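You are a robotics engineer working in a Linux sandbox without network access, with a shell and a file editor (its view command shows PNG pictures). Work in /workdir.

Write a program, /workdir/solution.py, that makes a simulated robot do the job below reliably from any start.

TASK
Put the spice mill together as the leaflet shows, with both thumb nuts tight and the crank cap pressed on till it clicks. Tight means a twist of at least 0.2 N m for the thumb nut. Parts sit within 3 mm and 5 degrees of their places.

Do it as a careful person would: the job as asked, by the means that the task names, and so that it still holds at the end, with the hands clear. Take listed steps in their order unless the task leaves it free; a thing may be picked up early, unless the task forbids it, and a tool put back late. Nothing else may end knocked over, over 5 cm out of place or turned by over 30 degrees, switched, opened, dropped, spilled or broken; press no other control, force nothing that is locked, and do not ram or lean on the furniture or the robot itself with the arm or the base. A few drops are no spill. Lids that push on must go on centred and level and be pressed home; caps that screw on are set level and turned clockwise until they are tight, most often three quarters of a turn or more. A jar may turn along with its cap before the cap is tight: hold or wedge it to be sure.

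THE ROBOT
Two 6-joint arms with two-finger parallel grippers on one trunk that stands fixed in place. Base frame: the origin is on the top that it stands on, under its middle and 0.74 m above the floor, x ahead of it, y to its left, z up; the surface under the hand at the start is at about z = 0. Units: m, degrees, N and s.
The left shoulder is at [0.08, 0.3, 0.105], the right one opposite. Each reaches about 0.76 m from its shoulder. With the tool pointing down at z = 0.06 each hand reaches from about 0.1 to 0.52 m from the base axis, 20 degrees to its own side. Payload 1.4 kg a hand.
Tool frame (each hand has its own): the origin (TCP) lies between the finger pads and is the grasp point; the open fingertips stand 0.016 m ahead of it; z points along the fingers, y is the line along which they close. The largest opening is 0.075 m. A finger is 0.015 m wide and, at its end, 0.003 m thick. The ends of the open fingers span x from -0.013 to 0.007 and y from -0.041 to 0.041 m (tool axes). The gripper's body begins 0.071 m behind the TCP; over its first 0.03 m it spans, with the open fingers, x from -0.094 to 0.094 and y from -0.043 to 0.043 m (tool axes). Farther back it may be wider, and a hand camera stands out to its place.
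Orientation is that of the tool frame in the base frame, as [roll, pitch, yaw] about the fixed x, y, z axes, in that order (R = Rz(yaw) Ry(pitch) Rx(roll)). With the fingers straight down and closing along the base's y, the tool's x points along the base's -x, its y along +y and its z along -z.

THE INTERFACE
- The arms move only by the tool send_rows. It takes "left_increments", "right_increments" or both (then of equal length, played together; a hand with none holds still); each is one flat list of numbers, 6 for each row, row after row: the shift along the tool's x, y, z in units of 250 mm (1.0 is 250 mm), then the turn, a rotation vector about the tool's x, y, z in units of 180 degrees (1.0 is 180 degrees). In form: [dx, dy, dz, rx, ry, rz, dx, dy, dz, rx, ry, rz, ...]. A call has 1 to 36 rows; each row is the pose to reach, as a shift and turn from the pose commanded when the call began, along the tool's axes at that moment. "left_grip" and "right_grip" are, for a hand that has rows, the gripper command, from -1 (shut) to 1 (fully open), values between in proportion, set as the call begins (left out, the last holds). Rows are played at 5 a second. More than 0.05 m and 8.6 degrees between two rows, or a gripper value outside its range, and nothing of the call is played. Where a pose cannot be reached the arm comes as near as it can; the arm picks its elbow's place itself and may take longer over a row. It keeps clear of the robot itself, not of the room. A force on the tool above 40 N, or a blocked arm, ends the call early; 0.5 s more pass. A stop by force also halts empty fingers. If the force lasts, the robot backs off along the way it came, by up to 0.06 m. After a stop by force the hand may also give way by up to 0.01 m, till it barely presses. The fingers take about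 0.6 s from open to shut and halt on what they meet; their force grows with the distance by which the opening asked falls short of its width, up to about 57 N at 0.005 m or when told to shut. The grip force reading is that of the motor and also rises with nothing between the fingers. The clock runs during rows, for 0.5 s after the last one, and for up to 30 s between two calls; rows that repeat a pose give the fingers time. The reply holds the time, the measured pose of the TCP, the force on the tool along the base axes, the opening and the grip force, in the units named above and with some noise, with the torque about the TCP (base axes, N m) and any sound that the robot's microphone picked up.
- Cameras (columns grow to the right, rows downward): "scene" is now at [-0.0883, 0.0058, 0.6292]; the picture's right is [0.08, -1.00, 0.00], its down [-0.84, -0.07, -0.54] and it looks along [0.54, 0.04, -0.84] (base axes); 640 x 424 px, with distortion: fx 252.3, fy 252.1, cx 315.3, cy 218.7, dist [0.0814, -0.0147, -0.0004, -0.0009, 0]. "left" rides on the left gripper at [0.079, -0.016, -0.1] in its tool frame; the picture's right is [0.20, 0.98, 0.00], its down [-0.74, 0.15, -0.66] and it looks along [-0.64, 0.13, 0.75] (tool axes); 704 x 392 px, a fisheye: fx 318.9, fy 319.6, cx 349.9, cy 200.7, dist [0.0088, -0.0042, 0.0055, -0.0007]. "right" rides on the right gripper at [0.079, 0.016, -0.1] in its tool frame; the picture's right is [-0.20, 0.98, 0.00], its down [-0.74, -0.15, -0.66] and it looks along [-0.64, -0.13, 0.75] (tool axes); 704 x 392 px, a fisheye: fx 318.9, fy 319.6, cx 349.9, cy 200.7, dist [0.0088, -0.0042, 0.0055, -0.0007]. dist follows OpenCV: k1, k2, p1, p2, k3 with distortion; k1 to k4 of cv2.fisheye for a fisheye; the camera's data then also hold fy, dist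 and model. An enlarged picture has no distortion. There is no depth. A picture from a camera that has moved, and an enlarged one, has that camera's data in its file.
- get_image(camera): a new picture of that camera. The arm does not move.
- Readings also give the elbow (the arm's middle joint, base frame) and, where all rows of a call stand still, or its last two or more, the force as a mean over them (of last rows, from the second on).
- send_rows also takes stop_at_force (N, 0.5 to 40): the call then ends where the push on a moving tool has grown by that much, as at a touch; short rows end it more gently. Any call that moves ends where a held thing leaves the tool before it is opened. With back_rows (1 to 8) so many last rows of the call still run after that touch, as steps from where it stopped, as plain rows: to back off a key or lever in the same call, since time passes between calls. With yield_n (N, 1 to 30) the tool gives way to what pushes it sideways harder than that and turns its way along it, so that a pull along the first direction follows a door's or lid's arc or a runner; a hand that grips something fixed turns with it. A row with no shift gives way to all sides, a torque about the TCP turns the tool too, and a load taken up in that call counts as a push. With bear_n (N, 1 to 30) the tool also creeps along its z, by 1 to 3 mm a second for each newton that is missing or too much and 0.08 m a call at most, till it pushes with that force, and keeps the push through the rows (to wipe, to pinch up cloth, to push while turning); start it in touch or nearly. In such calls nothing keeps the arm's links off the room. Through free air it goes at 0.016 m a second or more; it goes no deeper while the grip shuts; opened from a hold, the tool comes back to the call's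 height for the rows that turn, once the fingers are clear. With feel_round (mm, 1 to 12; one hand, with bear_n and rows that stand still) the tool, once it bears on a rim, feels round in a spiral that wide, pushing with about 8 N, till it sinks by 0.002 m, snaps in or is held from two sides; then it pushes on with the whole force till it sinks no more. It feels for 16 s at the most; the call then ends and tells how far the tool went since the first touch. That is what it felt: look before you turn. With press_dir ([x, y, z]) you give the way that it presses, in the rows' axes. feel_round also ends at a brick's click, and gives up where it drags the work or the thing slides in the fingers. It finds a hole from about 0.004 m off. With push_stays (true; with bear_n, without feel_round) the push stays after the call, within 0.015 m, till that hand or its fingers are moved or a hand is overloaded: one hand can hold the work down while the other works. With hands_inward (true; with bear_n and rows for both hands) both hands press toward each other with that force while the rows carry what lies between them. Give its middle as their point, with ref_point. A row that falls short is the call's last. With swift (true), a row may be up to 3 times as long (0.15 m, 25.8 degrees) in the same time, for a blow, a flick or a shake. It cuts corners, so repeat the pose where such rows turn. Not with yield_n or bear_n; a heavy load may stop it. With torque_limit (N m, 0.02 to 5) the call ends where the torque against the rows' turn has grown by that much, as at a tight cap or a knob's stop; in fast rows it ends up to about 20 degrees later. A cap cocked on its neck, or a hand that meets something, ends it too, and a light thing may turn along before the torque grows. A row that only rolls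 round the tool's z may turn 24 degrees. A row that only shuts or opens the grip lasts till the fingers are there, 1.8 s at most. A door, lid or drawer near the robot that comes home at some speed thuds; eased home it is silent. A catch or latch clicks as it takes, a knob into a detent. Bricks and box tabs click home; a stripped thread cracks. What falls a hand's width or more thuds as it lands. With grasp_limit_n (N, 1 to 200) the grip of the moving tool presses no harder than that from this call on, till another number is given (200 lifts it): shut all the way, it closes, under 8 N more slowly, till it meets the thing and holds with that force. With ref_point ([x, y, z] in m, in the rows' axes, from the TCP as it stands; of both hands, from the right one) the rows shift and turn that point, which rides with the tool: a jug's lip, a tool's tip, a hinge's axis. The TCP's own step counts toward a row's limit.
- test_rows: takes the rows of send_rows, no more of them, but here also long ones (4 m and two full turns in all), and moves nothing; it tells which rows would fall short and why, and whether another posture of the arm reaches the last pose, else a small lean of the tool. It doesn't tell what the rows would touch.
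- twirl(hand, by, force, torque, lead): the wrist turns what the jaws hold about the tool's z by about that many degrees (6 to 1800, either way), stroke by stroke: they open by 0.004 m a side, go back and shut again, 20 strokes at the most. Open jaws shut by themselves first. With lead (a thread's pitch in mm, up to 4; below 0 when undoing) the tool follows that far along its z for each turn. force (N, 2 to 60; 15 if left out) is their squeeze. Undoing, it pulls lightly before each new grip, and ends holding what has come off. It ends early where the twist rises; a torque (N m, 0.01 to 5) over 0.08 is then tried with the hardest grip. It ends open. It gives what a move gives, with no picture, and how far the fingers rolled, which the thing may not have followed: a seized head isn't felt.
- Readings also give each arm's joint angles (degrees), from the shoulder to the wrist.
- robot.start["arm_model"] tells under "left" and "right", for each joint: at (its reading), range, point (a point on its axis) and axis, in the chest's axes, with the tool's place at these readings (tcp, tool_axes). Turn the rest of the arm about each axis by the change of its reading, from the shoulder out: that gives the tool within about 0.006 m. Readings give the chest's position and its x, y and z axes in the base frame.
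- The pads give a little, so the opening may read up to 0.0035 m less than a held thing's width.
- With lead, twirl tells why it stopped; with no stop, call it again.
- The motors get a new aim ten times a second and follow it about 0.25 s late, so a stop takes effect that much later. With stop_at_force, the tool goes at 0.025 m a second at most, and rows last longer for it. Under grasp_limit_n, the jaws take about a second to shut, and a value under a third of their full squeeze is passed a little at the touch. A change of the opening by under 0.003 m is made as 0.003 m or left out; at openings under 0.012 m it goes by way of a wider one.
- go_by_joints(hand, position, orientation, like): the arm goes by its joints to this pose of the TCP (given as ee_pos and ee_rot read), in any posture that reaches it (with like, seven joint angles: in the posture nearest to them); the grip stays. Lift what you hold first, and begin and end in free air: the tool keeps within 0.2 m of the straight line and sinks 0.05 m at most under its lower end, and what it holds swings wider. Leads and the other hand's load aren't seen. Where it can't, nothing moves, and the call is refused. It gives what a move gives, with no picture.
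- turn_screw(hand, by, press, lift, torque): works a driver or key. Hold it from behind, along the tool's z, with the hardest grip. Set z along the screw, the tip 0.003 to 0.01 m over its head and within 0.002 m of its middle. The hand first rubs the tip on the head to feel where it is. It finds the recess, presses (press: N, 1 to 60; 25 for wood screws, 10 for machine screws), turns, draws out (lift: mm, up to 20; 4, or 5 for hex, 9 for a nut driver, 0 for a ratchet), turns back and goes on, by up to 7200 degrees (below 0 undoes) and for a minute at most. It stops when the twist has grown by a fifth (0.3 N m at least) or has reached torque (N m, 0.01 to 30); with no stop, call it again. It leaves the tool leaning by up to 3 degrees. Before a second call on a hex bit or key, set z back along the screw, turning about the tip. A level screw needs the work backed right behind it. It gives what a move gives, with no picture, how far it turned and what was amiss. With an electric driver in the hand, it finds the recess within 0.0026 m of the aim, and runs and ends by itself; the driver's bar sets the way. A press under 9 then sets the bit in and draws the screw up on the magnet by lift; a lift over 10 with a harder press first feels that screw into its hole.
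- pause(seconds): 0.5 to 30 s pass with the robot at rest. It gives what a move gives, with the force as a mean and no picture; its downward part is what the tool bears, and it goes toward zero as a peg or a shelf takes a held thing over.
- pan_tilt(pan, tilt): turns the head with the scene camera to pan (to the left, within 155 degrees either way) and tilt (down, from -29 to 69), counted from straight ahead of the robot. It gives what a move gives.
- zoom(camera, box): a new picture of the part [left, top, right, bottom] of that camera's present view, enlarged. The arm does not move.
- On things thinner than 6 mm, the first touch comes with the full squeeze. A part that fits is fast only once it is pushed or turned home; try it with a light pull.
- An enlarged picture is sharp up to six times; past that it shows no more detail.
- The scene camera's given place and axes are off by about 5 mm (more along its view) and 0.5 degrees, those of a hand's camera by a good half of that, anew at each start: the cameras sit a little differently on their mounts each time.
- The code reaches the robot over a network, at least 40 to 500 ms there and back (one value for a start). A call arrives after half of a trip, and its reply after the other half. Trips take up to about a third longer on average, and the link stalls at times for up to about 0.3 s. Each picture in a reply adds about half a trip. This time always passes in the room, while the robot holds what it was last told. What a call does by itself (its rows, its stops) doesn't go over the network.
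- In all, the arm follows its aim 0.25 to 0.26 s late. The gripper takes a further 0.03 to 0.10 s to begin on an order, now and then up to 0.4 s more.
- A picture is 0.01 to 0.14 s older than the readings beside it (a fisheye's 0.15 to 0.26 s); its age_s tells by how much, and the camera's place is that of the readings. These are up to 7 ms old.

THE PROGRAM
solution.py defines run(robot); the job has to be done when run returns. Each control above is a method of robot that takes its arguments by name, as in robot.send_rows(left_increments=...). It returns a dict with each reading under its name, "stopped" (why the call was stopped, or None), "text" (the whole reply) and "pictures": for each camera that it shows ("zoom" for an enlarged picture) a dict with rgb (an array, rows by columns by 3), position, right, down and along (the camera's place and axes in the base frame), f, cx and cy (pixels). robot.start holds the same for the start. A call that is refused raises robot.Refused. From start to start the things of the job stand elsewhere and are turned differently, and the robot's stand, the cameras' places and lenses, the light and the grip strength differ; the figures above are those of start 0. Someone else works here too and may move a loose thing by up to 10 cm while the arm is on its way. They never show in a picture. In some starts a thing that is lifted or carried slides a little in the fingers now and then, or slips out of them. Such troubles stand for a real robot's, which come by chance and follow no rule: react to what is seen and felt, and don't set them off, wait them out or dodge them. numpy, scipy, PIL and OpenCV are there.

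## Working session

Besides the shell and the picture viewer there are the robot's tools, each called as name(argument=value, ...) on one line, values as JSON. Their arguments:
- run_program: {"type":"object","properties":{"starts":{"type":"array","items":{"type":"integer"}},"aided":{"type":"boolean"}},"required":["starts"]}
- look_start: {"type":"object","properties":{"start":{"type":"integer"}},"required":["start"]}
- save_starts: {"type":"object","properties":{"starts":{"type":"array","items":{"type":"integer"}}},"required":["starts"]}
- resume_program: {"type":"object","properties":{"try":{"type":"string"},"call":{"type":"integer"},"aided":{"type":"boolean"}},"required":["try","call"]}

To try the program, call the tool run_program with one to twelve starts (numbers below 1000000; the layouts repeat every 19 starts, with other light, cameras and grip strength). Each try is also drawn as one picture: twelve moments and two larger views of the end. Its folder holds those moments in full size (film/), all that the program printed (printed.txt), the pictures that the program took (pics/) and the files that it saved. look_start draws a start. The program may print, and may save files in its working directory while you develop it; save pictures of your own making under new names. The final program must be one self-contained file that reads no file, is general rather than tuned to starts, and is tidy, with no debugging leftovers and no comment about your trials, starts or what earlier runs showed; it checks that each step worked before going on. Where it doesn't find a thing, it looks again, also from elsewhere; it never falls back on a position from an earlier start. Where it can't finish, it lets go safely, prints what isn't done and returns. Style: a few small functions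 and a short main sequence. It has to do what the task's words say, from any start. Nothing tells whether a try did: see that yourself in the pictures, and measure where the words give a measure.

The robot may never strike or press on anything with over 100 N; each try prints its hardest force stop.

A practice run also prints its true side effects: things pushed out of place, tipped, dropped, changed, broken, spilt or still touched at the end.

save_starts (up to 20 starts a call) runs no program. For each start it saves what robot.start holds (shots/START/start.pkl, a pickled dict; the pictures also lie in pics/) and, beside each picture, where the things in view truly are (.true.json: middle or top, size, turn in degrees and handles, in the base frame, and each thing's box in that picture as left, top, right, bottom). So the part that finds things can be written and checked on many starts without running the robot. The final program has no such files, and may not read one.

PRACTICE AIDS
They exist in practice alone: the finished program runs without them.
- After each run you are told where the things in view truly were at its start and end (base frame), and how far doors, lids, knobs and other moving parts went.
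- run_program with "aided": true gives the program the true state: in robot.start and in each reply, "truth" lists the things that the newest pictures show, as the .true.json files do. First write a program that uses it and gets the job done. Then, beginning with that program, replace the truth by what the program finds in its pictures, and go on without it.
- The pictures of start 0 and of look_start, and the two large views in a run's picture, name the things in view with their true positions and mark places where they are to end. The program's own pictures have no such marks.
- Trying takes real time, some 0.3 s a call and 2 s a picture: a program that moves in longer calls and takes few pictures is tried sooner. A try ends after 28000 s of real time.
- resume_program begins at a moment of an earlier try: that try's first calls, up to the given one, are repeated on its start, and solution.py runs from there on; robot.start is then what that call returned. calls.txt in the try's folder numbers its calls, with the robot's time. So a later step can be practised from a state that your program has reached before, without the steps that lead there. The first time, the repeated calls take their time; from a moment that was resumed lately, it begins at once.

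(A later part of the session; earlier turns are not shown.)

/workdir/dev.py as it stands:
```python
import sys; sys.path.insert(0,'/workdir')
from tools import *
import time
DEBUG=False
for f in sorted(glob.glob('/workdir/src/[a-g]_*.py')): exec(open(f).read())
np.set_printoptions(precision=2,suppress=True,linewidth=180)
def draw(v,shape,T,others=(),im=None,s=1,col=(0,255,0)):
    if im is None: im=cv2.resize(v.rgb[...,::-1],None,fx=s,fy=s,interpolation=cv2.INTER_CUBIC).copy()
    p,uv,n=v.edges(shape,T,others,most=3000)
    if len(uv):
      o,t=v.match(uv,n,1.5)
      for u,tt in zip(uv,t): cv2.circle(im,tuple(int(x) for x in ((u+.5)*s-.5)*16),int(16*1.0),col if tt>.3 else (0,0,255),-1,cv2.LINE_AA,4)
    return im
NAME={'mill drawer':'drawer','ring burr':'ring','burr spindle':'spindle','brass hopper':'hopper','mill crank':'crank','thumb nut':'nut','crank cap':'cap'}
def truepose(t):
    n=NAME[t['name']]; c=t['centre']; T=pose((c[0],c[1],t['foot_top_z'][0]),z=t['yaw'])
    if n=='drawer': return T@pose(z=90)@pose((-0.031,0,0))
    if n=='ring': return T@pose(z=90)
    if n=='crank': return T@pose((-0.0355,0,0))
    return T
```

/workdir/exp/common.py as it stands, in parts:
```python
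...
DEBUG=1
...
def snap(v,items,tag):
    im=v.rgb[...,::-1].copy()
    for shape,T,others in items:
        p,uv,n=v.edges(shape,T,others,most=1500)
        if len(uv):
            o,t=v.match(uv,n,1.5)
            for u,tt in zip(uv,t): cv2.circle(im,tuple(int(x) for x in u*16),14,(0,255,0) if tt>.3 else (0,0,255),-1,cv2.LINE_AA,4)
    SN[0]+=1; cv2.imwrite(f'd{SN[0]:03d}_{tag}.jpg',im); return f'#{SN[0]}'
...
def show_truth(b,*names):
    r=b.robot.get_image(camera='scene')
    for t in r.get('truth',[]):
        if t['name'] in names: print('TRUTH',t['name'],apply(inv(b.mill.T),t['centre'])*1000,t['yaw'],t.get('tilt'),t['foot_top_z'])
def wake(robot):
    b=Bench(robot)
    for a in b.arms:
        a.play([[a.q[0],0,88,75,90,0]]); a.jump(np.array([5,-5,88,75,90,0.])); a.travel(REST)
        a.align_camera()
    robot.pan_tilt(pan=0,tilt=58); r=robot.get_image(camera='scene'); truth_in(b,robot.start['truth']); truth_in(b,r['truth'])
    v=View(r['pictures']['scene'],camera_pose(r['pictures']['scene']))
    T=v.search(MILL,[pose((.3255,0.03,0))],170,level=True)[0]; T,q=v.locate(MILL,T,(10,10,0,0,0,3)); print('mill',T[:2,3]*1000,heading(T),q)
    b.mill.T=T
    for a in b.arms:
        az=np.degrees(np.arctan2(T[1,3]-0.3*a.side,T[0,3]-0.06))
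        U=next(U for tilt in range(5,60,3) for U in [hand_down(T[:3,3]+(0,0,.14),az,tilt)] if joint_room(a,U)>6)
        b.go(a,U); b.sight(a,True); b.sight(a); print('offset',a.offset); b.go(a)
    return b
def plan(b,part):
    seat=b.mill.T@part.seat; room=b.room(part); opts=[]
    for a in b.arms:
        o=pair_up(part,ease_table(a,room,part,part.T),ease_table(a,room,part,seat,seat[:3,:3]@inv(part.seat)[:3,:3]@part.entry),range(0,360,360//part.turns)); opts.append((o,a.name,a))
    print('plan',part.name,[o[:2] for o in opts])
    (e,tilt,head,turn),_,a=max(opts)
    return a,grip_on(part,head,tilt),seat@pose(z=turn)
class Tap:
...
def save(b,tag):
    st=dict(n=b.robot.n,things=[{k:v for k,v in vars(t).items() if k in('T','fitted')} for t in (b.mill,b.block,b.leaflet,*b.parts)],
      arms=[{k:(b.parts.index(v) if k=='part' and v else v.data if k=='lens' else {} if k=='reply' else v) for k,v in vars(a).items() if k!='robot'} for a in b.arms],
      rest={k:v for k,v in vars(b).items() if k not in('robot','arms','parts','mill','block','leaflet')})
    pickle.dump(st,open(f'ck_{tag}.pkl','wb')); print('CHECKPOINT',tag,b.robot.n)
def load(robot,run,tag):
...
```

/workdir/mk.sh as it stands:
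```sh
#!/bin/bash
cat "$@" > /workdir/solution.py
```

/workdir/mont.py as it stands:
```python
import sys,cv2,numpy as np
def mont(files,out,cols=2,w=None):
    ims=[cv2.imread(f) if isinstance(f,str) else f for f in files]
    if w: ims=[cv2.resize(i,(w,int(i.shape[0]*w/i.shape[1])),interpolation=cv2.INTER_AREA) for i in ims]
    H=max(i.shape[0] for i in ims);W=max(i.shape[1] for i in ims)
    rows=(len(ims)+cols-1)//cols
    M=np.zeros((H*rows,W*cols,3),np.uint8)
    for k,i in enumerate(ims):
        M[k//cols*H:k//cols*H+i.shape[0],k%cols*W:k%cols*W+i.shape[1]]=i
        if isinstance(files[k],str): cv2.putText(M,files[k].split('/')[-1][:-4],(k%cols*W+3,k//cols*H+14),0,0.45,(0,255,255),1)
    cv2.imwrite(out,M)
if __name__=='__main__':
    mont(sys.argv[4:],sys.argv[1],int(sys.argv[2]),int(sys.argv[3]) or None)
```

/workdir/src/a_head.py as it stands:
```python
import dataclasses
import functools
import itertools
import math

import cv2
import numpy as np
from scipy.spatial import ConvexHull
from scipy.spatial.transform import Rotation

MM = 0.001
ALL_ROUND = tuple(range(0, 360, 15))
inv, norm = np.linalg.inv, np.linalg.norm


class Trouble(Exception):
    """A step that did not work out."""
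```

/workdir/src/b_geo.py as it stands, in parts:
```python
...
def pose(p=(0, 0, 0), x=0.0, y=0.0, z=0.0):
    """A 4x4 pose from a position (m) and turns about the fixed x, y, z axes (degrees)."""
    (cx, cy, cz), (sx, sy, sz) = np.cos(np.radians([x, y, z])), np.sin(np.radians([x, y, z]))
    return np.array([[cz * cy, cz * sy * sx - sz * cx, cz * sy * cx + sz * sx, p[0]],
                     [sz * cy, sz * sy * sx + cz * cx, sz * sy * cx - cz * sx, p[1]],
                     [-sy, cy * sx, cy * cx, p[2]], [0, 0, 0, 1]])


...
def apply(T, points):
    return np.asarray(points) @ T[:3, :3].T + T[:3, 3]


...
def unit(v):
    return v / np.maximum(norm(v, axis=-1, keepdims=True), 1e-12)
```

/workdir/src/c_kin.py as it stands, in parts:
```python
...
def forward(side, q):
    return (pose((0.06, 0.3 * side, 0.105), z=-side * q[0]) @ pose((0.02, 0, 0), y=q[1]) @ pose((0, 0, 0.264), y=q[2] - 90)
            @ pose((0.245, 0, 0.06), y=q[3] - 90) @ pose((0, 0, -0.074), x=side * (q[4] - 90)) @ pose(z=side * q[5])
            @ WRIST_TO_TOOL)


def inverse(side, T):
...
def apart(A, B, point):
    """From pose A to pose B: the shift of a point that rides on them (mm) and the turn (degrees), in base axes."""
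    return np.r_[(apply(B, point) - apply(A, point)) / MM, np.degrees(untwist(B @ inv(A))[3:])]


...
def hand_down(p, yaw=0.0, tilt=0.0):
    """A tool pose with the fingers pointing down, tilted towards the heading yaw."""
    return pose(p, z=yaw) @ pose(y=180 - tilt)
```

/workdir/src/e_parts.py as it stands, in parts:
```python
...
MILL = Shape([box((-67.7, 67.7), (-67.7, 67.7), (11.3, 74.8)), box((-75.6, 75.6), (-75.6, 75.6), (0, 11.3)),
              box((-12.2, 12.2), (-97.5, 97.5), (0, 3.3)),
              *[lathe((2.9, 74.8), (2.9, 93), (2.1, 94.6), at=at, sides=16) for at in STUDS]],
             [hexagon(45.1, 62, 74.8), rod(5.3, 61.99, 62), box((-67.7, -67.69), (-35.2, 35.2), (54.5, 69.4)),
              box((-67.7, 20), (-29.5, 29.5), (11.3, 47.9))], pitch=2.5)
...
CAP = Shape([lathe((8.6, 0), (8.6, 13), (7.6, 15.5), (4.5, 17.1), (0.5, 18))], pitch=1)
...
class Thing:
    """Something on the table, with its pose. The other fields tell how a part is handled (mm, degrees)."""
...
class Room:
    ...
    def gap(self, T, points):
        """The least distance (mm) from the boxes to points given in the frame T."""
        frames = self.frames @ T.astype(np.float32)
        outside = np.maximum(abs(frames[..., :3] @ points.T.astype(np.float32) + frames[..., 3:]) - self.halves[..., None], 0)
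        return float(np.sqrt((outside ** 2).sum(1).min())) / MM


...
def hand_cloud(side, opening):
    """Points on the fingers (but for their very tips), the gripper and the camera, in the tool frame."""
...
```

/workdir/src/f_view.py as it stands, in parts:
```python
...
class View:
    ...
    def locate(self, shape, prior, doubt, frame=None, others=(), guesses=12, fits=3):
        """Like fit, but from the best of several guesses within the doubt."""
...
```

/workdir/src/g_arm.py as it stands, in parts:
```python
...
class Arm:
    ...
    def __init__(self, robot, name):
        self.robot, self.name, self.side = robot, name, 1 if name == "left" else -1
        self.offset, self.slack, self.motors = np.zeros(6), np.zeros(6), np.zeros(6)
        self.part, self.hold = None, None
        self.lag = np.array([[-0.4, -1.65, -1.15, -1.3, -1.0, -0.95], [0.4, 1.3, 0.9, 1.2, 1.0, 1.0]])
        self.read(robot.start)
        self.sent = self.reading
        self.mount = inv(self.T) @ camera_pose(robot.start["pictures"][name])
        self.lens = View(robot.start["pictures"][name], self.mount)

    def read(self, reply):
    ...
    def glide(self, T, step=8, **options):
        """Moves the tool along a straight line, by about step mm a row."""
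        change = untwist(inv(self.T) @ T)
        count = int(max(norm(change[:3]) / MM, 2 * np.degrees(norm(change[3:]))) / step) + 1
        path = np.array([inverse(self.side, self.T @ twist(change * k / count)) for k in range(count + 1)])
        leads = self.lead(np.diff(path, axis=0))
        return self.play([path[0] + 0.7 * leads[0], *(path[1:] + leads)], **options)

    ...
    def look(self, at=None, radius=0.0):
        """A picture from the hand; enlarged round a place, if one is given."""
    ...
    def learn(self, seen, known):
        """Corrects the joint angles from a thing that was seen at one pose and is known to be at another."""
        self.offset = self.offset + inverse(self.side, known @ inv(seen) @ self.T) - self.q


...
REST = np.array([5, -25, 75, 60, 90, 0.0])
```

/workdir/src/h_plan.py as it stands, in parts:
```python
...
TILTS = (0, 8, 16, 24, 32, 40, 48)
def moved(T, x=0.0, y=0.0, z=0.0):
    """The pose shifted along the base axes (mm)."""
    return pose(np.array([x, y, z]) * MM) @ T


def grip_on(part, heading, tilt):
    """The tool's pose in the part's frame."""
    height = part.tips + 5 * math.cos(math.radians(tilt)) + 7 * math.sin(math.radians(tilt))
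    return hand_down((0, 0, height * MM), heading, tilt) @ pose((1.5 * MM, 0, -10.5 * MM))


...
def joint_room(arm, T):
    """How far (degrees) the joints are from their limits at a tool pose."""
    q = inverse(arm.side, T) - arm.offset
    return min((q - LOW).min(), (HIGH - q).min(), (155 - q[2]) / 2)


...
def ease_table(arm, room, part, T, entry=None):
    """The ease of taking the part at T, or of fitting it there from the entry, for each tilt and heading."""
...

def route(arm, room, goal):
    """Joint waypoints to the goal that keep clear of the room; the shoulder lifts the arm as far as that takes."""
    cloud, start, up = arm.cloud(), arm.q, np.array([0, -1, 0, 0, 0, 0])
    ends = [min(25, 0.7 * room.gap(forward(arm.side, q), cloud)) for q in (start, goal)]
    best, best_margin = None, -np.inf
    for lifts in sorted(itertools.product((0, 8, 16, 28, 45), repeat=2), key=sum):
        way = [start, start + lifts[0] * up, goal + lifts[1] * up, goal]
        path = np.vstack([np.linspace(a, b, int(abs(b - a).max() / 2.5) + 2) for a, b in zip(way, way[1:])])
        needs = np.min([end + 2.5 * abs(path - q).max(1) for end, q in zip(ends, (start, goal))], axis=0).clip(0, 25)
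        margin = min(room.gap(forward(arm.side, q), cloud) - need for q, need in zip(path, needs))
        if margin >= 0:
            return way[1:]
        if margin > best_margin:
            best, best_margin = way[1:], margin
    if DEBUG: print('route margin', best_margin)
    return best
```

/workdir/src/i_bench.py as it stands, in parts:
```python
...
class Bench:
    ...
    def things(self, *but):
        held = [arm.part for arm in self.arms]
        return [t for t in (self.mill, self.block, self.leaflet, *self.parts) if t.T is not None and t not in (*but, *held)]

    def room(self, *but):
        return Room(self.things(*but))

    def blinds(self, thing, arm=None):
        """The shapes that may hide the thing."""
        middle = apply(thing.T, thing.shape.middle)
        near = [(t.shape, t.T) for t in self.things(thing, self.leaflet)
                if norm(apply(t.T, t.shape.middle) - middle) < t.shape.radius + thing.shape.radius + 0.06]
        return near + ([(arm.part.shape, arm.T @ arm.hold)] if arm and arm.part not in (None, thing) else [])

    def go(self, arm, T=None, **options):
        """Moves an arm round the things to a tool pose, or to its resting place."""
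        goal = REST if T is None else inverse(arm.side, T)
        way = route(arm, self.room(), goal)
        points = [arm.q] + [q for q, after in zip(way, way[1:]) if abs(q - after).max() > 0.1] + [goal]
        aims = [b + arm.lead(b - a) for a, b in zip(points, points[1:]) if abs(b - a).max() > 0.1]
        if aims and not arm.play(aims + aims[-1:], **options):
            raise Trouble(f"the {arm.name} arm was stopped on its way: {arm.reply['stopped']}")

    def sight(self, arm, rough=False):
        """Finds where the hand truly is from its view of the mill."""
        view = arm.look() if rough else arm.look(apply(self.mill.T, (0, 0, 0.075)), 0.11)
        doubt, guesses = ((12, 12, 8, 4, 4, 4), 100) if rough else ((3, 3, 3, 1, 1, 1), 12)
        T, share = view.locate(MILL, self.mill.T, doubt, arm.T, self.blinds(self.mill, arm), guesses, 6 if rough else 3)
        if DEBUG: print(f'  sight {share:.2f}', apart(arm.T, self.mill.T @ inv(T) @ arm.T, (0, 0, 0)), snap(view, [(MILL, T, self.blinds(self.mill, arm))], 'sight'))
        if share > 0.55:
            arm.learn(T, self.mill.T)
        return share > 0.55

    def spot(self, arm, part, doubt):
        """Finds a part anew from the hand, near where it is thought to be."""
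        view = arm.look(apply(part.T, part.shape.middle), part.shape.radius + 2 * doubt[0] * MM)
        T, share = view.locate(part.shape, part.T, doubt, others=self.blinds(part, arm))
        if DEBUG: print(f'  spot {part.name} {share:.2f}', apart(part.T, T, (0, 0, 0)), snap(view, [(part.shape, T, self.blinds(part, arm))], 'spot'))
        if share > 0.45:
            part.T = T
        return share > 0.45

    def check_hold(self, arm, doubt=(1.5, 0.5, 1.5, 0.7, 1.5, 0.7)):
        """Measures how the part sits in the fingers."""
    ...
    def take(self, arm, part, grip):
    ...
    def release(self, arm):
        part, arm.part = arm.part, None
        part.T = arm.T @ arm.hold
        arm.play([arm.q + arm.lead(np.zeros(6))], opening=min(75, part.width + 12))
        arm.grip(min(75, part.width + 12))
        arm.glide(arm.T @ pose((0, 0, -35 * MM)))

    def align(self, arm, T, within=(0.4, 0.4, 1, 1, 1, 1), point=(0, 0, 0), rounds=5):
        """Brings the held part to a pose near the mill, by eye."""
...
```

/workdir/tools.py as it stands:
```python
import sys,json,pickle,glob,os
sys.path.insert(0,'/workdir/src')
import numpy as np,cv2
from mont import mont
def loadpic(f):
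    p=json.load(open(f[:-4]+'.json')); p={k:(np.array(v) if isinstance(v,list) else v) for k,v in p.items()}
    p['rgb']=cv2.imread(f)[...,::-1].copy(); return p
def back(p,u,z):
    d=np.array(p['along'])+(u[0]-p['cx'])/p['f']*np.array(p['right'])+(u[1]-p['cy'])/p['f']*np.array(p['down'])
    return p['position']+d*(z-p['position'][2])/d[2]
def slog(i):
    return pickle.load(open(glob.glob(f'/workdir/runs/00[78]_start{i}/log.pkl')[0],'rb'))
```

```bash
cd /workdir && cat > tmp/cal3.py <<'E'
import sys; sys.path.insert(0,'/workdir')
from dev import *
import pickle
from scipy.optimize import least_squares
rng=np.random.default_rng(0)
for run in ('020_start3','020_start5'):
  log,M0=pickle.load(open(f'runs/{run}/cal.pkl','rb'))
  def res(x,log):
        M=pose((x[0]*MM,x[1]*MM,0))@M0@pose(z=x[2]); out=[]
        for l in log:
            y=x[3:9] if l['side']>0 else x[9:]
            out.append(apart(M,forward(l['side'],l['q']+y)@l['mount']@l['seen'],(0,0,.06)))
        return np.array(out)
  L=[l for l in log if l['side']>0]; R=[l for l in log if l['side']<0]
  for k in (1,2,3,4):
    E=[];X=[]
    for t in range(12):
        sub=[L[i] for i in rng.choice(len(L),k,replace=False)]+[R[i] for i in rng.choice(len(R),k,replace=False)]
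        r=least_squares(lambda x: np.r_[(res(x,sub)/[1,1,1,.4,.4,.4]).ravel(),x/np.r_[12,12,1,[1,.6,.6,3,3,3]*2]],np.zeros(15))
        E.append(res(r.x,log)); X.append(r.x[:3])
    E=np.vstack(E); print(run,k,np.sqrt((E**2).mean(0)),abs(E).max(0),np.mean(X,0),np.std(X,0))
E
python3 tmp/cal3.py
```

```text
020_start3 1 [1.64 1.58 2.64 0.48 0.54 0.63] [6.98 4.98 9.68 1.43 1.97 1.36] [17.25 -4.07  0.09] [1.2  1.07 0.21]
020_start3 2 [1.13 1.16 1.69 0.43 0.43 0.48] [4.05 3.22 7.15 1.55 1.15 1.1 ] [18.66 -4.57 -0.1 ] [1.13 1.45 0.29]
020_start3 3 [1.01 1.07 1.31 0.4  0.39 0.43] [3.9  2.94 5.32 1.25 0.95 1.01] [18.66 -4.23 -0.17] [0.94 0.95 0.13]
020_start3 4 [1.02 1.02 1.33 0.35 0.41 0.44] [3.95 2.96 4.95 0.89 1.02 1.05] [19.07 -4.5  -0.13] [0.92 1.1  0.15]
020_start5 1 [1.63 1.51 2.06 0.51 0.56 0.61] [5.3  5.4  6.88 1.48 1.56 1.69] [-17.92   4.3    0.7 ] [1.16 1.   0.33]
020_start5 2 [1.4  1.11 1.52 0.44 0.48 0.48] [4.8  3.43 5.65 1.32 1.36 1.57] [-18.96   6.13   0.83] [1.38 0.9  0.33]
020_start5 3 [1.17 0.95 1.37 0.41 0.44 0.45] [3.63 2.76 5.49 1.31 1.04 1.16] [-18.79   5.84   0.69] [0.54 0.71 0.22]
020_start5 4 [1.17 0.98 1.27 0.42 0.42 0.46] [4.54 3.2  6.11 1.25 1.23 1.39] [-19.2    5.9    0.77] [0.94 0.91 0.17]
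```

```bash
cd /workdir && python3 - <<'E'
s=open('src/a_head.py').read()
s=s.replace("from scipy.spatial import ConvexHull","from scipy.optimize import least_squares\nfrom scipy.spatial import ConvexHull")
open('src/a_head.py','w').write(s)
s=open('src/g_arm.py').read()
s=s.replace("self.offset, self.slack, self.motors = np.zeros(6), np.zeros(6), np.zeros(6)","self.usual_offset, self.offset, self.slack, self.motors = np.zeros((4, 6))")
open('src/g_arm.py','w').write(s)
s=open('src/h_plan.py').read()
s=s.replace('''def route(arm''','''def vantages(arm, room, point):
    """Tool poses, well clear of everything, from which the hand's camera has the point in view."""
    poses = []
    for yaw, tilt, distance in itertools.product(ALL_ROUND[::2], (0, 20, 40), (0.21, 0.29)):
        R = hand_down((0, 0, 0), yaw, tilt)
        T = pose(point - apply(R, arm.lens.eye + distance * unit(np.array([-0.42, 0.1 * arm.side, 0.9])))) @ R
        if joint_room(arm, T) > 6 and room.gap(T, hand_cloud(arm.side, 75)) > 40:
            poses.append(T)
    return poses


def route(arm''')
open('src/h_plan.py','w').write(s)
s=open('src/i_bench.py').read()
s=s.replace('''        goal = REST if T is None''','''        arm.offset = arm.usual_offset
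        goal = REST if T is None''')
a=s.index("    def sight("); b=s.index("    def spot(")
s=s[:a]+'''    def sight(self, arm, doubt=(2, 2, 2, 0.6, 0.6, 0.6)):
        """Finds where the hand truly is from its view of the mill."""
        rough, arm.offset = doubt[0] > 5, arm.usual_offset
        view = arm.look() if rough else arm.look(apply(self.mill.T, (0, 0, 0.075)), 0.11)
        T, share = view.locate(MILL, self.mill.T, doubt, arm.T, self.blinds(self.mill, arm), *((100, 6) if rough else ()))
        if DEBUG: print(f'  sight {share:.2f}', apart(arm.T, self.mill.T @ inv(T) @ arm.T, (0, 0, 0)), snap(view, [(MILL, T, self.blinds(self.mill, arm))], 'sight'))
        if share > 0.55:
            arm.learn(T, self.mill.T)
        return share > 0.55

    def sample_views(self, arm):
        """Looks at the mill from postures far apart; gives their joint readings and the mill's pose in the tool frame."""
        poses, samples = vantages(arm, self.room(), apply(self.mill.T, (0, 0, 0.06))), []
        while poses and len(samples) < 4:
            tried = [q for q, _ in samples] or [np.array([0, 0, 200, 0, 90, 0])]
            poses.sort(key=lambda T: min(norm((inverse(arm.side, T) - q) * (1, 2, 2, 1, 1, 0.5)) for q in tried))
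            self.go(arm, poses.pop(), opening=75)
            if self.sight(arm, (14, 14, 8, 4, 4, 4)):
                arm.usual_offset = arm.offset
                if self.sight(arm):
                    samples.append((arm.q - arm.offset, inv(arm.T) @ self.mill.T))
        self.go(arm)
        if len(samples) < 2:
            raise Trouble(f"the {arm.name} hand does not see the mill")
        return samples

    def calibrate(self):
        """Finds the errors of the joint readings, and by how much the scene camera misplaces things."""
        def misfit(x):
            mill = moved(self.mill.T, *x[12:14]) @ pose(z=x[14])
            errors = [apart(mill, forward(arm.side, q + offset) @ seen, (0, 0, 0.06)) / (1, 1, 1, 0.4, 0.4, 0.4)
                      for arm, offset, views in zip(self.arms, (x[:6], x[6:12]), samples) for q, seen in views]
            return np.r_[np.ravel(errors), x / np.r_[(1, 0.6, 0.6, 3, 3, 3) * 2, 12, 12, 1]]
        samples = [self.sample_views(arm) for arm in self.arms]
        x = least_squares(misfit, np.zeros(15), loss="soft_l1", f_scale=2).x
        if DEBUG: print('calib', x, 'rms', np.sqrt((misfit(x)[:-15] ** 2).mean()))
        self.arms[0].usual_offset, self.arms[1].usual_offset = x[:6], x[6:12]
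        self.scene_fix = moved(self.mill.T, *x[12:14]) @ pose(z=x[14]) @ inv(self.mill.T)
        for thing in self.things():
            thing.T = self.scene_fix @ thing.T

'''+s[b:]
s+='''    def advance(self, arm, T, stride=6):
        """Moves the held part to a pose in short strides; tells how far (mm) from it the part was held up."""
        way = unit((T @ inv(arm.hold))[:3, 3] - arm.T[:3, 3])

'''*0
open('src/i_bench.py','w').write(s)
s=open('exp/common.py').read()
a=s.index("    b.mill.T=T\n"); b=s.index("def plan(")
s=s[:a]+'''    b.mill.T=T
    d=pose((T[0,3]-(.3255 if T[0,3]>.3 else .275),0,0))
    for t in b.things(b.mill): t.T=d@t.T
    b.calibrate()
    return b
'''+s[b:]
s=s.replace("SN=[0]","""SN=[0]
say=print
LOG=open('log.txt','w')
def print(*a,**k): say(*a,**k,file=LOG,flush=True)""")
open('exp/common.py','w').write(s)
E
cat > exp/e4.py <<'E'
def advance(b,a,seat,way,start,end,stride=6):
    """way: unit vector in base from seat outwards"""
    def left(): return (apply(a.T@a.hold,(0,0,0))-seat[:3,3])@way/MM
    while left()>end+1.5:
        before=left(); goal=max(end,before-stride)
        a.glide(moved(seat,*(way*goal))@inv(a.hold),step=3)
        print('   adv',round(goal,1),apart(seat,a.T@a.hold,(0,0,0)),a.force)
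        if before-left()<0.35*(before-goal): break
    return left()
def run(robot):
    b=wake(Tap(robot)); save(b,'wake')
    part=b.parts[0]; home=part.seat; part.seat=home@pose((-0.035,0,0.002)); part.entry=(-65,0,0)
    a,grip,seat=plan(b,part)
    b.take(a,part,grip)
    b.go(a,seat@pose((-0.075,0,0.003))@inv(a.hold)); b.check_hold(a)
    b.align(a,seat@pose((-0.064,0,0)),(2,.7,.7,1,1,1),(0.09,0,0))
    save(b,'entry')
    print(advance(b,a,seat,-seat[:3,0],64,0,10))
    b.sight(a); b.check_hold(a); print(apart(seat,a.T@a.hold,(0,0,0)))
    b.release(a); b.go(a); save(b,'released'); show_truth(b,'mill drawer')
    tip=Thing('tip',CAP,tips=13); T=b.mill.T@home@pose((-0.029,0,0)); room=b.room(part)
    best=[]
    for a in b.arms:
        t=ease_table(a,room,tip,T,-T[:3,0]*50); i,j=np.unravel_index(t.argmax(),t.shape); best.append((t.max(),a.name,a,TILTS[i],ALL_ROUND[j]))
    print(best); _,_,a,tilt,head=max(best); g=grip_on(tip,head,tilt)
    b.go(a,T@pose((-0.05,0,0))@g,opening=0); b.sight(a)
    for x in (-40,-30,-20,-10,0,4,8):
        a.glide(T@pose((x*MM,0,0))@g,step=4); print(x,apart(T@g,a.T,(0,0,0)),a.force)
    a.glide(T@pose((-0.03,0,0))@g); part.T=b.mill.T@home; b.spot(a,part,(4,1,1,1,1,1)); b.go(a); show_truth(b,'mill drawer'); save(b,'drawer')
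E
./mk.sh src/[a-i]_*.py exp/common.py exp/e4.py
```

```text
(no output)
```

run_program(starts=[3], aided=true)

```text
start 3: the program ran to its end; ended at 184 s after 94 calls; force stops 0; side effects: none; picture: runs/021_start3/film.png
truly, at the start (base frame, m): mill drawer middle [0.306, 0.155, 0.02], turned -95.0 degrees; ring burr middle [0.147, 0.193, 0.013], turned -107.0 degrees; burr spindle middle [0.334, 0.295, 0.063], turned -103.0 degrees; brass hopper middle [0.427, -0.169, 0.032], turned 39.0 degrees; mill crank middle [0.198, -0.121, 0.016], turned -44.0 degrees; thumb nut middle [0.211, 0.078, 0.009], turned 63.0 degrees; thumb nut middle [0.42, -0.364, 0.009], turned -179.0 degrees; crank cap middle [0.255, 0.261, 0.009], turned 131.0 degrees; spindle block middle [0.334, 0.295, 0.008], turned -103.0 degrees; leaflet middle [0.578, 0.182, 0.133], turned -97.0 degrees
truly, at the end (base frame, m): mill drawer middle [0.189, -0.022, 0.02], turned -90.0 degrees; ring burr middle [0.147, 0.193, 0.013], turned -107.0 degrees; burr spindle middle [0.334, 0.295, 0.063], turned -103.0 degrees; brass hopper middle [0.427, -0.169, 0.032], turned 39.0 degrees; mill crank middle [0.198, -0.121, 0.016], turned -44.0 degrees; thumb nut middle [0.211, 0.078, 0.009], turned 63.0 degrees; thumb nut middle [0.42, -0.364, 0.009], turned -179.0 degrees; crank cap middle [0.255, 0.261, 0.009], turned 131.0 degrees; spindle block middle [0.334, 0.295, 0.008], turned -103.0 degrees; leaflet middle [0.578, 0.182, 0.133], turned -97.0 degrees
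```

```bash
cd /workdir && cat $(ls -d runs/* | tail -1)/log.txt
```

```text
mount left [ 2.71 -1.72 -1.83 -0.04  0.03  0.07] 0.51
mount right [-1.17  1.41  1.04  0.01  0.04  0.11] 0.53
mill [315.02 -16.06] 0.41594896172764395 0.7670371115004564
  sight 0.80 [-13.04  -2.09   1.82  -1.97  -1.    -0.07] #1
  sight 0.80 [-0.23 -0.11 -0.02  0.05 -0.04 -0.21] #2
  sight 0.82 [-7.93 -7.45 11.42  2.46 -0.74  0.33] #3
  sight 0.74 [ 0.47 -0.99 -0.28 -0.58  0.04  0.25] #4
  sight 0.80 [ 8.59 13.91  7.63 -3.89 -4.99 -0.22] #5
  sight 0.75 [-0.41 -0.05 -0.06  0.02 -0.07 -0.02] #6
  sight 0.83 [ -7.26 -10.56 -12.94   0.54  -0.45   1.16] #7
  sight 0.77 [ 0.16 -0.51 -0.62 -0.05 -0.36  0.1 ] #8
  sight 0.82 [-12.84  10.64   2.5    0.89  -1.94   0.18] #9
  sight 0.84 [-0.33 -0.31 -0.63 -0.02  0.01  0.06] #10
  sight 0.85 [-5.97  4.37  6.12 -2.91 -0.94 -0.3 ] #11
  sight 0.70 [ 0.49 -0.21 -0.1   0.07  0.36 -0.08] #12
  sight 0.83 [  4.57 -12.64   9.06   4.99  -5.71  -0.84] #13
  sight 0.75 [ 0.45  0.76  0.77 -0.39 -0.    0.03] #14
  sight 0.83 [-11.26  16.46  -9.13  -2.68  -1.16  -0.38] #15
  sight 0.72 [ 1.83  0.43 -0.18  0.13  0.28 -0.39] #16
calib [-0.37  0.02 -0.34 -1.58 -0.87 -0.66 -0.1  -0.07 -0.38 -1.57  0.08 -0.43 18.79 -4.3  -0.02] rms 1.0225824536188504
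CHECKPOINT wake 36
plan drawer [((np.float64(9.329234876575356), 16, 0, 0), 'left'), ((np.float64(8.990792351852049), 24, 0, 0), 'right')]
  spot drawer 0.59 [-1.2   3.21  0.97 -0.27 -0.34 -0.09] #17
  spot drawer 0.53 [-1.64  0.65 -0.64  0.18 -0.51  0.41] #18
  hold drawer 64.1 0.57 [-1.8  -0.2  -0.57  0.21  0.16  0.79] #19
route margin -5.986766517162323
  hold drawer 64.1 0.52 [ 0.07  0.1   0.85 -0.05 -0.7   0.06] #20
  sight 0.71 [-1.58  0.66 -0.77  0.41  0.5  -0.06] #21
  align [16.36 -1.79  2.74 -0.93  0.06  0.82]
  sight 0.70 [-1.17  1.09  0.35  0.56  1.33  0.24] #22
  align [ 2.03 -3.31  1.57 -0.38 -1.09 -0.11]
  sight 0.68 [-0.98  1.18  0.45  0.52  1.02  0.1 ] #23
  align [ 1.99 -1.21  0.8  -0.08 -0.57  0.26]
  sight 0.68 [-0.7   1.29  0.39  0.6   1.03  0.05] #24
  align [ 2.12 -0.21  0.77  0.01 -0.47  0.5 ]
CHECKPOINT entry 73
   adv 56.1 [-65.13   0.63  -1.08   0.34   1.07  -0.45] [-5.8  5.3 -0.6]
65.12356070349175
  sight 0.70 [-1.68  0.93  0.84  0.41  1.27  0.15] #25
  hold drawer 64.1 0.56 [-0.09  0.03  0.09  0.04  0.09  0.02] #26
[-66.15   0.22  -0.76   0.12   1.4   -0.39]
CHECKPOINT released 80
TRUTH mill drawer [-144.81   -0.63   20.  ] -90.0 0 [0.0, 0.039]
[(np.float64(9.753092265819536), 'left', <<run_path>.Arm object at 0x7f6528845010>, 0, 285), (np.float64(9.150281429327366), 'right', <<run_path>.Arm object at 0x7f65287f9f90>, 0, 150)]
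route margin -2.0485016076188423
  sight 0.87 [-0.38 -0.78 -1.78  0.6  -0.36 -0.12] #27
-40 [-39.78  -1.23  -0.47  -0.09   0.1   -0.06] [ 0.1 -2.6 -0.1]
-30 [-28.88   0.91   1.5   -0.11   0.05  -0.06] [-3.6  5.1 -1.1]
-20 [-19.71   0.56   0.27  -0.2   -0.01  -0.06] [-3.3  4.9 -0.8]
-10 [-8.31  0.14  0.83 -0.29 -0.07  0.04] [-3.   5.  -1.6]
0 [-0.61  1.86  0.79 -0.33 -0.01  0.14] [-3.1  6.1 -1.7]
4 [ 2.01  1.71  0.85  0.42  0.29 -0.15] [-5.3  5.7 -1.3]
8 [ 3.17  0.84  0.99  0.25  0.23 -0.55] [-6.3  6.   0. ]
  spot drawer 0.42 [ 7.78 -3.72  2.18  0.29  0.08 -0.1 ] #28
TRUTH mill drawer [-144.81   -0.63   20.  ] -90.0 0 [0.0, 0.039]
CHECKPOINT drawer 94
```

```bash
cd /workdir && rm -f tmp/a.png; python3 mont.py tmp/a.png 2 704 runs/021_start3/d01[78]*.jpg runs/021_start3/d02[56]*.jpg; grep -h -A12 '"mill drawer"' shots/3/pics/000_scene.true.json | tr -d ' \n' | head -c 900
```

```text
{"time_s":0.0,"things":[{"name":"milldrawer","centre":[0.306,0.155,0.02],"size":[0.065,0.114,0.039],"yaw":-95.0,"tilt":0,"foot_top_z":[0.0,0.039],"box":[239,216,277,263]},{"name":"ringburr","centre":[0.147,0.193,0.013],"size":[0.044,0.051,0.026],"yaw":-107.0,"tilt":0,"foot_top_z":[0.0,0.026],"box":[213,294,243,321]},{"name":"burrspindle","centre":[0.334,0.295,0.063],"size":[0.025,0.025,0.11],"yaw":-103.0,"tilt":0,"foot_top_z":[0.008,0.118],"box":[187,200,208,233]},{"name":"brasshopper","centre":[0.427,-0.169,0.032],"size":[0.168,0.07,0.063],"yaw":39.0,"tilt":0,"foot_top_z":[0.0,0.063],"box":[368,186,420,233]},{"name":"millcrank","centre":[0.198,-0.121,0.016],"size":[0.09,0.021,0.033],"yaw":-44.0,"tilt":0,"foot_top_z":[0.0,0.033],"box":[365,273,399,309]},{"name":"thumbnut","centre":[0.211,0.078,0.009],"size":[0.027,0.025,0.018],"yaw":63.0,"tilt":0,"foot_top_z":[0.0,0.018],"box":[282,274,2
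```

View /workdir/tmp/a.png

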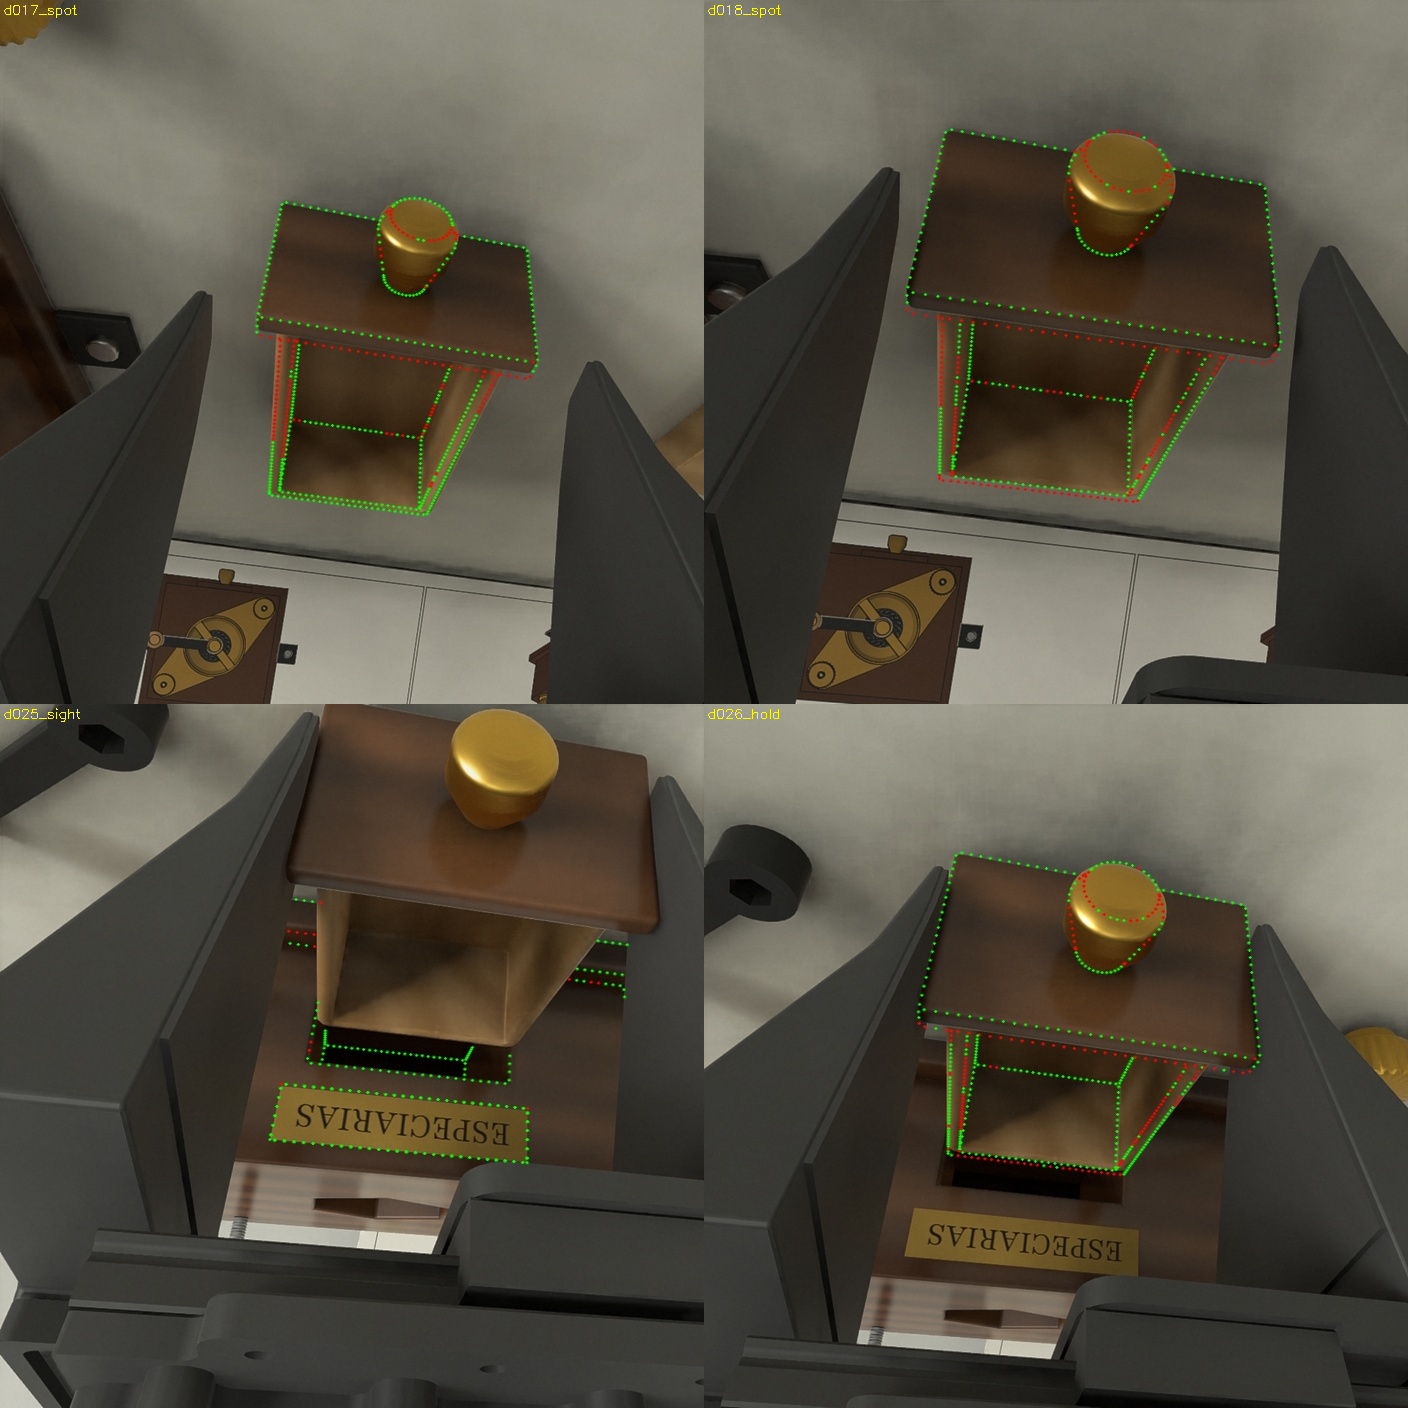

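```bash
cd /workdir && cat pm.py | head -90; cat dims2.json | head -c 1500; cat tools.py | head -40
```

```text
from dev import *
from scipy.spatial import cKDTree
D={}
D['mill']=dict(w=67.7,h=75,pw=75.5,ph=11.4,s=51,sr=2.9,s1=86.5,s2=2,st=89,af=45,fl=62.3,hr=5.2,h2=3.4,hz=59.5,lw=35.2,l0=54.7,l1=69.5,sw=29.5,sh=48,bw=12.3,bl=97.5,bh=3.4)
def mill(w,h,pw,ph,s,sr,s1,s2,st,af,fl,hr,h2,hz,lw,l0,l1,sw,sh,bw,bl,bh):
    return Shape([box((-w,w),(-w,w),(ph,h)),box((-pw,pw),(-pw,pw),(0,ph)),*[lathe((sr,h),(sr,s1),(s2,st),at=a,sides=20) for a in ((s,-s),(-s,s))],box((-bw,bw),(-bl,bl),(0,bh))],
      [hexagon(af,fl,h),rod(hr,fl-.01,fl),box((-w,-w+.01),(-lw,lw),(l0,l1)),box((-w,20),(-sw,sw),(ph,sh))],pitch=2.5)
D['drawer']=dict(l=88.5,w=27.3,h=32,t=3.3,f=2.3,pt=6,pw=32,ph=39.5,kz=19.8,k0=5.2,k1=8.9,k2=13.9,kl=18.1)
def drawer(l,w,h,t,f,pt,pw,ph,kz,k0,k1,k2,kl):
    return Shape([box((0,l),(-w,w),(0,h)),box((-pt,0),(-pw,pw),(0,ph)),apply(pose((-pt*MM,0,kz*MM),y=-90),lathe((k0,0),(k1,k2),(k1-2,kl)))],[box((t,l-t),(t-w,w-t),(f,h))],pitch=2)
D['ring']=dict(af=44.1,h=25.5,r=17.7)
def ring(af,h,r): return Shape([hexagon(af,0,h)],[rod(r,h-.01,h)])
D['spindle']=dict(cr=12.1,ct=32.7,ctr=6.9,sr=6,sh=90.4,af=8,hh=100.6,tr=3.3,th=109)
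def spindle(cr,ct,ctr,sr,sh,af,hh,tr,th): return Shape([lathe((cr,8),(ctr,ct)),rod(sr,ct,sh),hexagon(af,sh,hh),rod(tr,hh,th)],pitch=1)
D['hopper']=dict(s=72.1,el=84,ew=8.5,ml=10,mw=35,ft=2.5,hr=3.6,c0=30,c1=34,ch=48,ci=32,ur=10.6,u0=40,u1=62.7,br=6.3,bw=4,bz=48)
def hopper(s,el,ew,ml,mw,ft,hr,c0,c1,ch,ci,ur,u0,u1,br,bw,bz):
    return Shape([np.vstack([box((-el,el),(-ew,ew),(0,ft)),box((-ml,ml),(-mw,mw),(0,ft))]),lathe((c0,ft),(c1,ch)),rod(ur,ch-.5,u1)],
       [rod(hr,0,ft,(s,0)),rod(hr,0,ft,(-s,0)),rod(br,u1-.01,u1),rod(ci,ch-.01,ch)],pitch=2)
D['crank']=dict(hr=9.9,hh=10.7,af=8.4,aw=5.9,a0=0.3,a1=4,al=74.5,kx=70,k0=6,k1=10.4,kz1=13,kz2=27,k3=7,kh=32)
def crank(hr,hh,af,aw,a0,a1,al,kx,k0,k1,kz1,kz2,k3,kh):
    return Shape([rod(hr,0,hh),box((0,al),(-aw,aw),(a0,a1)),lathe((k0,a1),(k1,kz1),(k1,kz2),(k3,kh),at=(kx,0))],[hexagon(af,hh-.01,hh)],pitch=1)
D['nut']=dict(r=12.3,h1=16,r2=11.5,h=17,hr=3.1,z0=3.1)
def nut(r,h1,r2,h,hr,z0): return Shape([lathe((r,z0),(r,h1),(r2,h)),rod(7,0,z0)],[rod(hr,h-.01,h)],pitch=1)
D['cap']=dict(r=8.8,h1=11,r2=7.6,h2=14.5,r3=4.5,h3=17.1,h=18)
def cap(r,h1,r2,h2,r3,h3,h): return Shape([lathe((r,0),(r,h1),(r2,h2),(r3,h3),(.5,h))],pitch=1)
if os.path.exists('/workdir/dims2.json'):
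    for k,v in json.load(open('/workdir/dims2.json')).items(): D[k].update({a:b for a,b in v.items() if a in D[k]})
def build(n,d=None): return globals()[n](**(d or D[n]))
def bundle(n,inst,iters=5,fixed=(),blurs=(4,3,2,1.5,1.5),sd=1.5):
    keys=[k for k in D[n] if k not in fixed]
    for it in range(iters):
        sh=build(n); alt=[build(n,{**D[n],k:D[n][k]+0.02}) for k in keys]
        tree=lambda s: cKDTree(np.c_[s.edges[:,:3],0.003*abs(s.edges[:,3:6])])
        trees=[tree(a) for a in alt]
        H=np.eye(len(keys))/sd**2; g=np.zeros(len(keys)); Q=[]
        for I in inst:
            v=I['v']; I['T'],q=v.fit(sh,I['T'],I['spread'],I.get('others',()),slack=.7*MM if it else 1.5*MM,prior=I.get('prior')); T=I['T']; Q.append(q); I['q']=q
            p,uv,nr=v.edges(sh,T,I.get('others',()),most=5000)
            if len(p)<20 or q<0.3: continue
            al=sh.edges[cKDTree(sh.edges[:,:3]).query(p)[1],3:6]
            b=blurs[min(it,len(blurs)-1)]*I.get('b',1); o,t=v.match(uv,nr,b)
            Jp=np.array([((v.pixels(apply(T@twist(d*1e-5),p))-uv)*nr).sum(1) for d in np.eye(6)]).T/1e-5
            Jd=[]
            for a,tr in zip(alt,trees):
                d,i=tr.query(np.c_[p,0.003*abs(al)]); dp=a.edges[i,:3]-p; dp-=al*(dp*al).sum(1,keepdims=True); dp[norm(dp,axis=1)>6e-5]=0
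                Jd.append(((v.pixels(apply(T,p+dp))-uv)*nr).sum(1)/0.02)
            Jd=np.array(Jd).T; w=t/(1+(o/b)**2)/I.get('b',1)**2
            A=Jp.T@(Jp*w[:,None])+np.diag(1/(np.array(I['spread'])*np.repeat([MM,np.pi/180],3)+1e-7)**2); Bm=Jp.T@(Jd*w[:,None])
            H+=Jd.T@(Jd*w[:,None])-Bm.T@np.linalg.solve(A,Bm); g+=Jd.T@(w*o)-Bm.T@np.linalg.solve(A,Jp.T@(w*o))
        st=np.clip(np.linalg.solve(H,g)*1.3,-1.5,1.5)
        for k,s in zip(keys,st): D[n][k]=round(float(D[n][k]+s),3)
    print(n,len(inst),'q',np.round(np.mean(Q),3),{k:round(x,2) for k,x in D[n].items()},'last',abs(st).max().round(2))
    json.dump(D,open('dims2.json','w'))
{"mill": {"w": 67.703, "h": 74.817, "pw": 75.557, "ph": 11.249, "s": 50.91, "sr": 2.911, "s1": 93.077, "s2": 2.082, "st": 94.546, "af": 45.118, "fl": 61.958, "hr": 5.279, "h2": 3.4, "hz": 59.5, "lw": 35.169, "l0": 54.55, "l1": 69.366, "sw": 29.481, "sh": 47.901, "bw": 12.188, "bl": 97.529, "bh": 3.279}, "drawer": {"l": 89.251, "w": 28.18, "h": 31.178, "t": 3.644, "f": 1.071, "pt": 6.089, "pw": 32.136, "ph": 37.55, "kz": 19.215, "k0": 4.663, "k1": 9.771, "k2": 10.958, "kl": 17.018}, "ring": {"af": 44.052, "h": 25.289, "r": 17.727}, "spindle": {"cr": 12.118, "ct": 32.78, "ctr": 6.929, "sr": 5.983, "sh": 90.296, "af": 8.001, "hh": 100.622, "tr": 3.295, "th": 108.504}, "hopper": {"s": 72.206, "el": 82.948, "ew": 12.042, "ml": 4.92, "mw": 35.417, "ft": 2.366, "hr": 3.768, "c0": 29.861, "c1": 33.876, "ch": 47.776, "ci": 33.938, "ur": 10.634, "u0": 40, "u1": 62.695, "br": 6.314, "bw": 4, "bz": 48}, "crank": {"hr": 9.926, "hh": 10.77, "af": 8.368, "aw": 5.921, "a0": 0.665, "a1": 4.096, "al": 73.509, "kx": 69.981, "k0": 5.762, "k1": 10.395, "kz1": 13.383, "kz2": 27.222, "k3": 7.12, "kh": 31.632}, "nut": {"r": 12.75, "h1": 16.295, "r2":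 12.02, "h": 17.599, "hr": 3.261, "z0": 4.805}, "cap": {"r": 8.583, "h1": 12.959, "r2": 7.624, "h2": 15.489, "r3": 4.5, "h3": 17.1, "h": 18.0}}import sys,json,pickle,glob,os
sys.path.insert(0,'/workdir/src')
import numpy as np,cv2
from mont import mont
def loadpic(f):
    p=json.load(open(f[:-4]+'.json')); p={k:(np.array(v) if isinstance(v,list) else v) for k,v in p.items()}
    p['rgb']=cv2.imread(f)[...,::-1].copy(); return p
def back(p,u,z):
    d=np.array(p['along'])+(u[0]-p['cx'])/p['f']*np.array(p['right'])+(u[1]-p['cy'])/p['f']*np.array(p['down'])
    return p['position']+d*(z-p['position'][2])/d[2]
def slog(i):
    return pickle.load(open(glob.glob(f'/workdir/runs/00[78]_start{i}/log.pkl')[0],'rb'))
```

```bash
cd /workdir && cat > exp/e6.py <<'E'
def run(robot):
    b=load(robot,'021','wake'); p=b.parts[0]; log=[]
    for a in b.arms:
        pt=apply(p.T,p.shape.middle); poses=[]
        for yaw, tilt in itertools.product(ALL_ROUND[::2], (-20,0, 25, 45)):
            R = hand_down((0, 0, 0), yaw, tilt)
            T = pose(pt - apply(R, a.lens.eye + .19 * unit(np.array([-0.3, 0.1 * a.side, 0.9])))) @ R
            if joint_room(a, T) > 4 and b.room().gap(T, hand_cloud(a.side, 75)) > 12: poses.append(T)
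        done=[]
        for k in range(7 if a.side>0 else 3):
            if not poses: break
            poses.sort(key=lambda T:min([norm((T@a.mount)[:3,3]-d) for d in done] or [0])); T=poses.pop(); done.append((T@a.mount)[:3,3])
            b.go(a,T); v=a.look(pt,0.07); log.append((v.data,v.T,a.T)); snap(v,[],'v')
        b.go(a)
    pickle.dump((log,p.T),open('views.pkl','wb'))
E
./mk.sh src/[a-i]_*.py exp/common.py exp/e6.py
```

```text
(no output)
```

resume_program(try="021_start3", call=36, aided=true)

```text
start 3: the program ran to its end; ended at 156 s after 22 calls; force stops 0; side effects: none; picture: runs/022_start3/film.png
truly, at the start (base frame, m): mill drawer middle [0.306, 0.155, 0.02], turned -95.0 degrees; ring burr middle [0.147, 0.193, 0.013], turned -107.0 degrees; burr spindle middle [0.334, 0.295, 0.063], turned -103.0 degrees; brass hopper middle [0.427, -0.169, 0.032], turned 39.0 degrees; mill crank middle [0.198, -0.121, 0.016], turned -44.0 degrees; thumb nut middle [0.211, 0.078, 0.009], turned 63.0 degrees; thumb nut middle [0.42, -0.364, 0.009], turned -179.0 degrees; crank cap middle [0.255, 0.261, 0.009], turned 131.0 degrees; spindle block middle [0.334, 0.295, 0.008], turned -103.0 degrees; leaflet middle [0.578, 0.182, 0.133], turned -97.0 degrees
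truly, at the end (base frame, m): mill drawer middle [0.306, 0.155, 0.02], turned -95.0 degrees; ring burr middle [0.147, 0.193, 0.013], turned -107.0 degrees; burr spindle middle [0.334, 0.295, 0.063], turned -103.0 degrees; brass hopper middle [0.427, -0.169, 0.032], turned 39.0 degrees; mill crank middle [0.198, -0.121, 0.016], turned -44.0 degrees; thumb nut middle [0.211, 0.078, 0.009], turned 63.0 degrees; thumb nut middle [0.42, -0.364, 0.009], turned -179.0 degrees; crank cap middle [0.255, 0.261, 0.009], turned 131.0 degrees; spindle block middle [0.334, 0.295, 0.008], turned -103.0 degrees
```

```bash
cd /workdir && R=$(ls -d runs/* | tail -1); echo $R; cat $R/log.txt; rm -f tmp/a.png; python3 mont.py tmp/a.png 4 400 $R/d0*.jpg
```

```text
runs/022_start3
route margin -0.0008833822685971882
route margin -16.132382303476334
```

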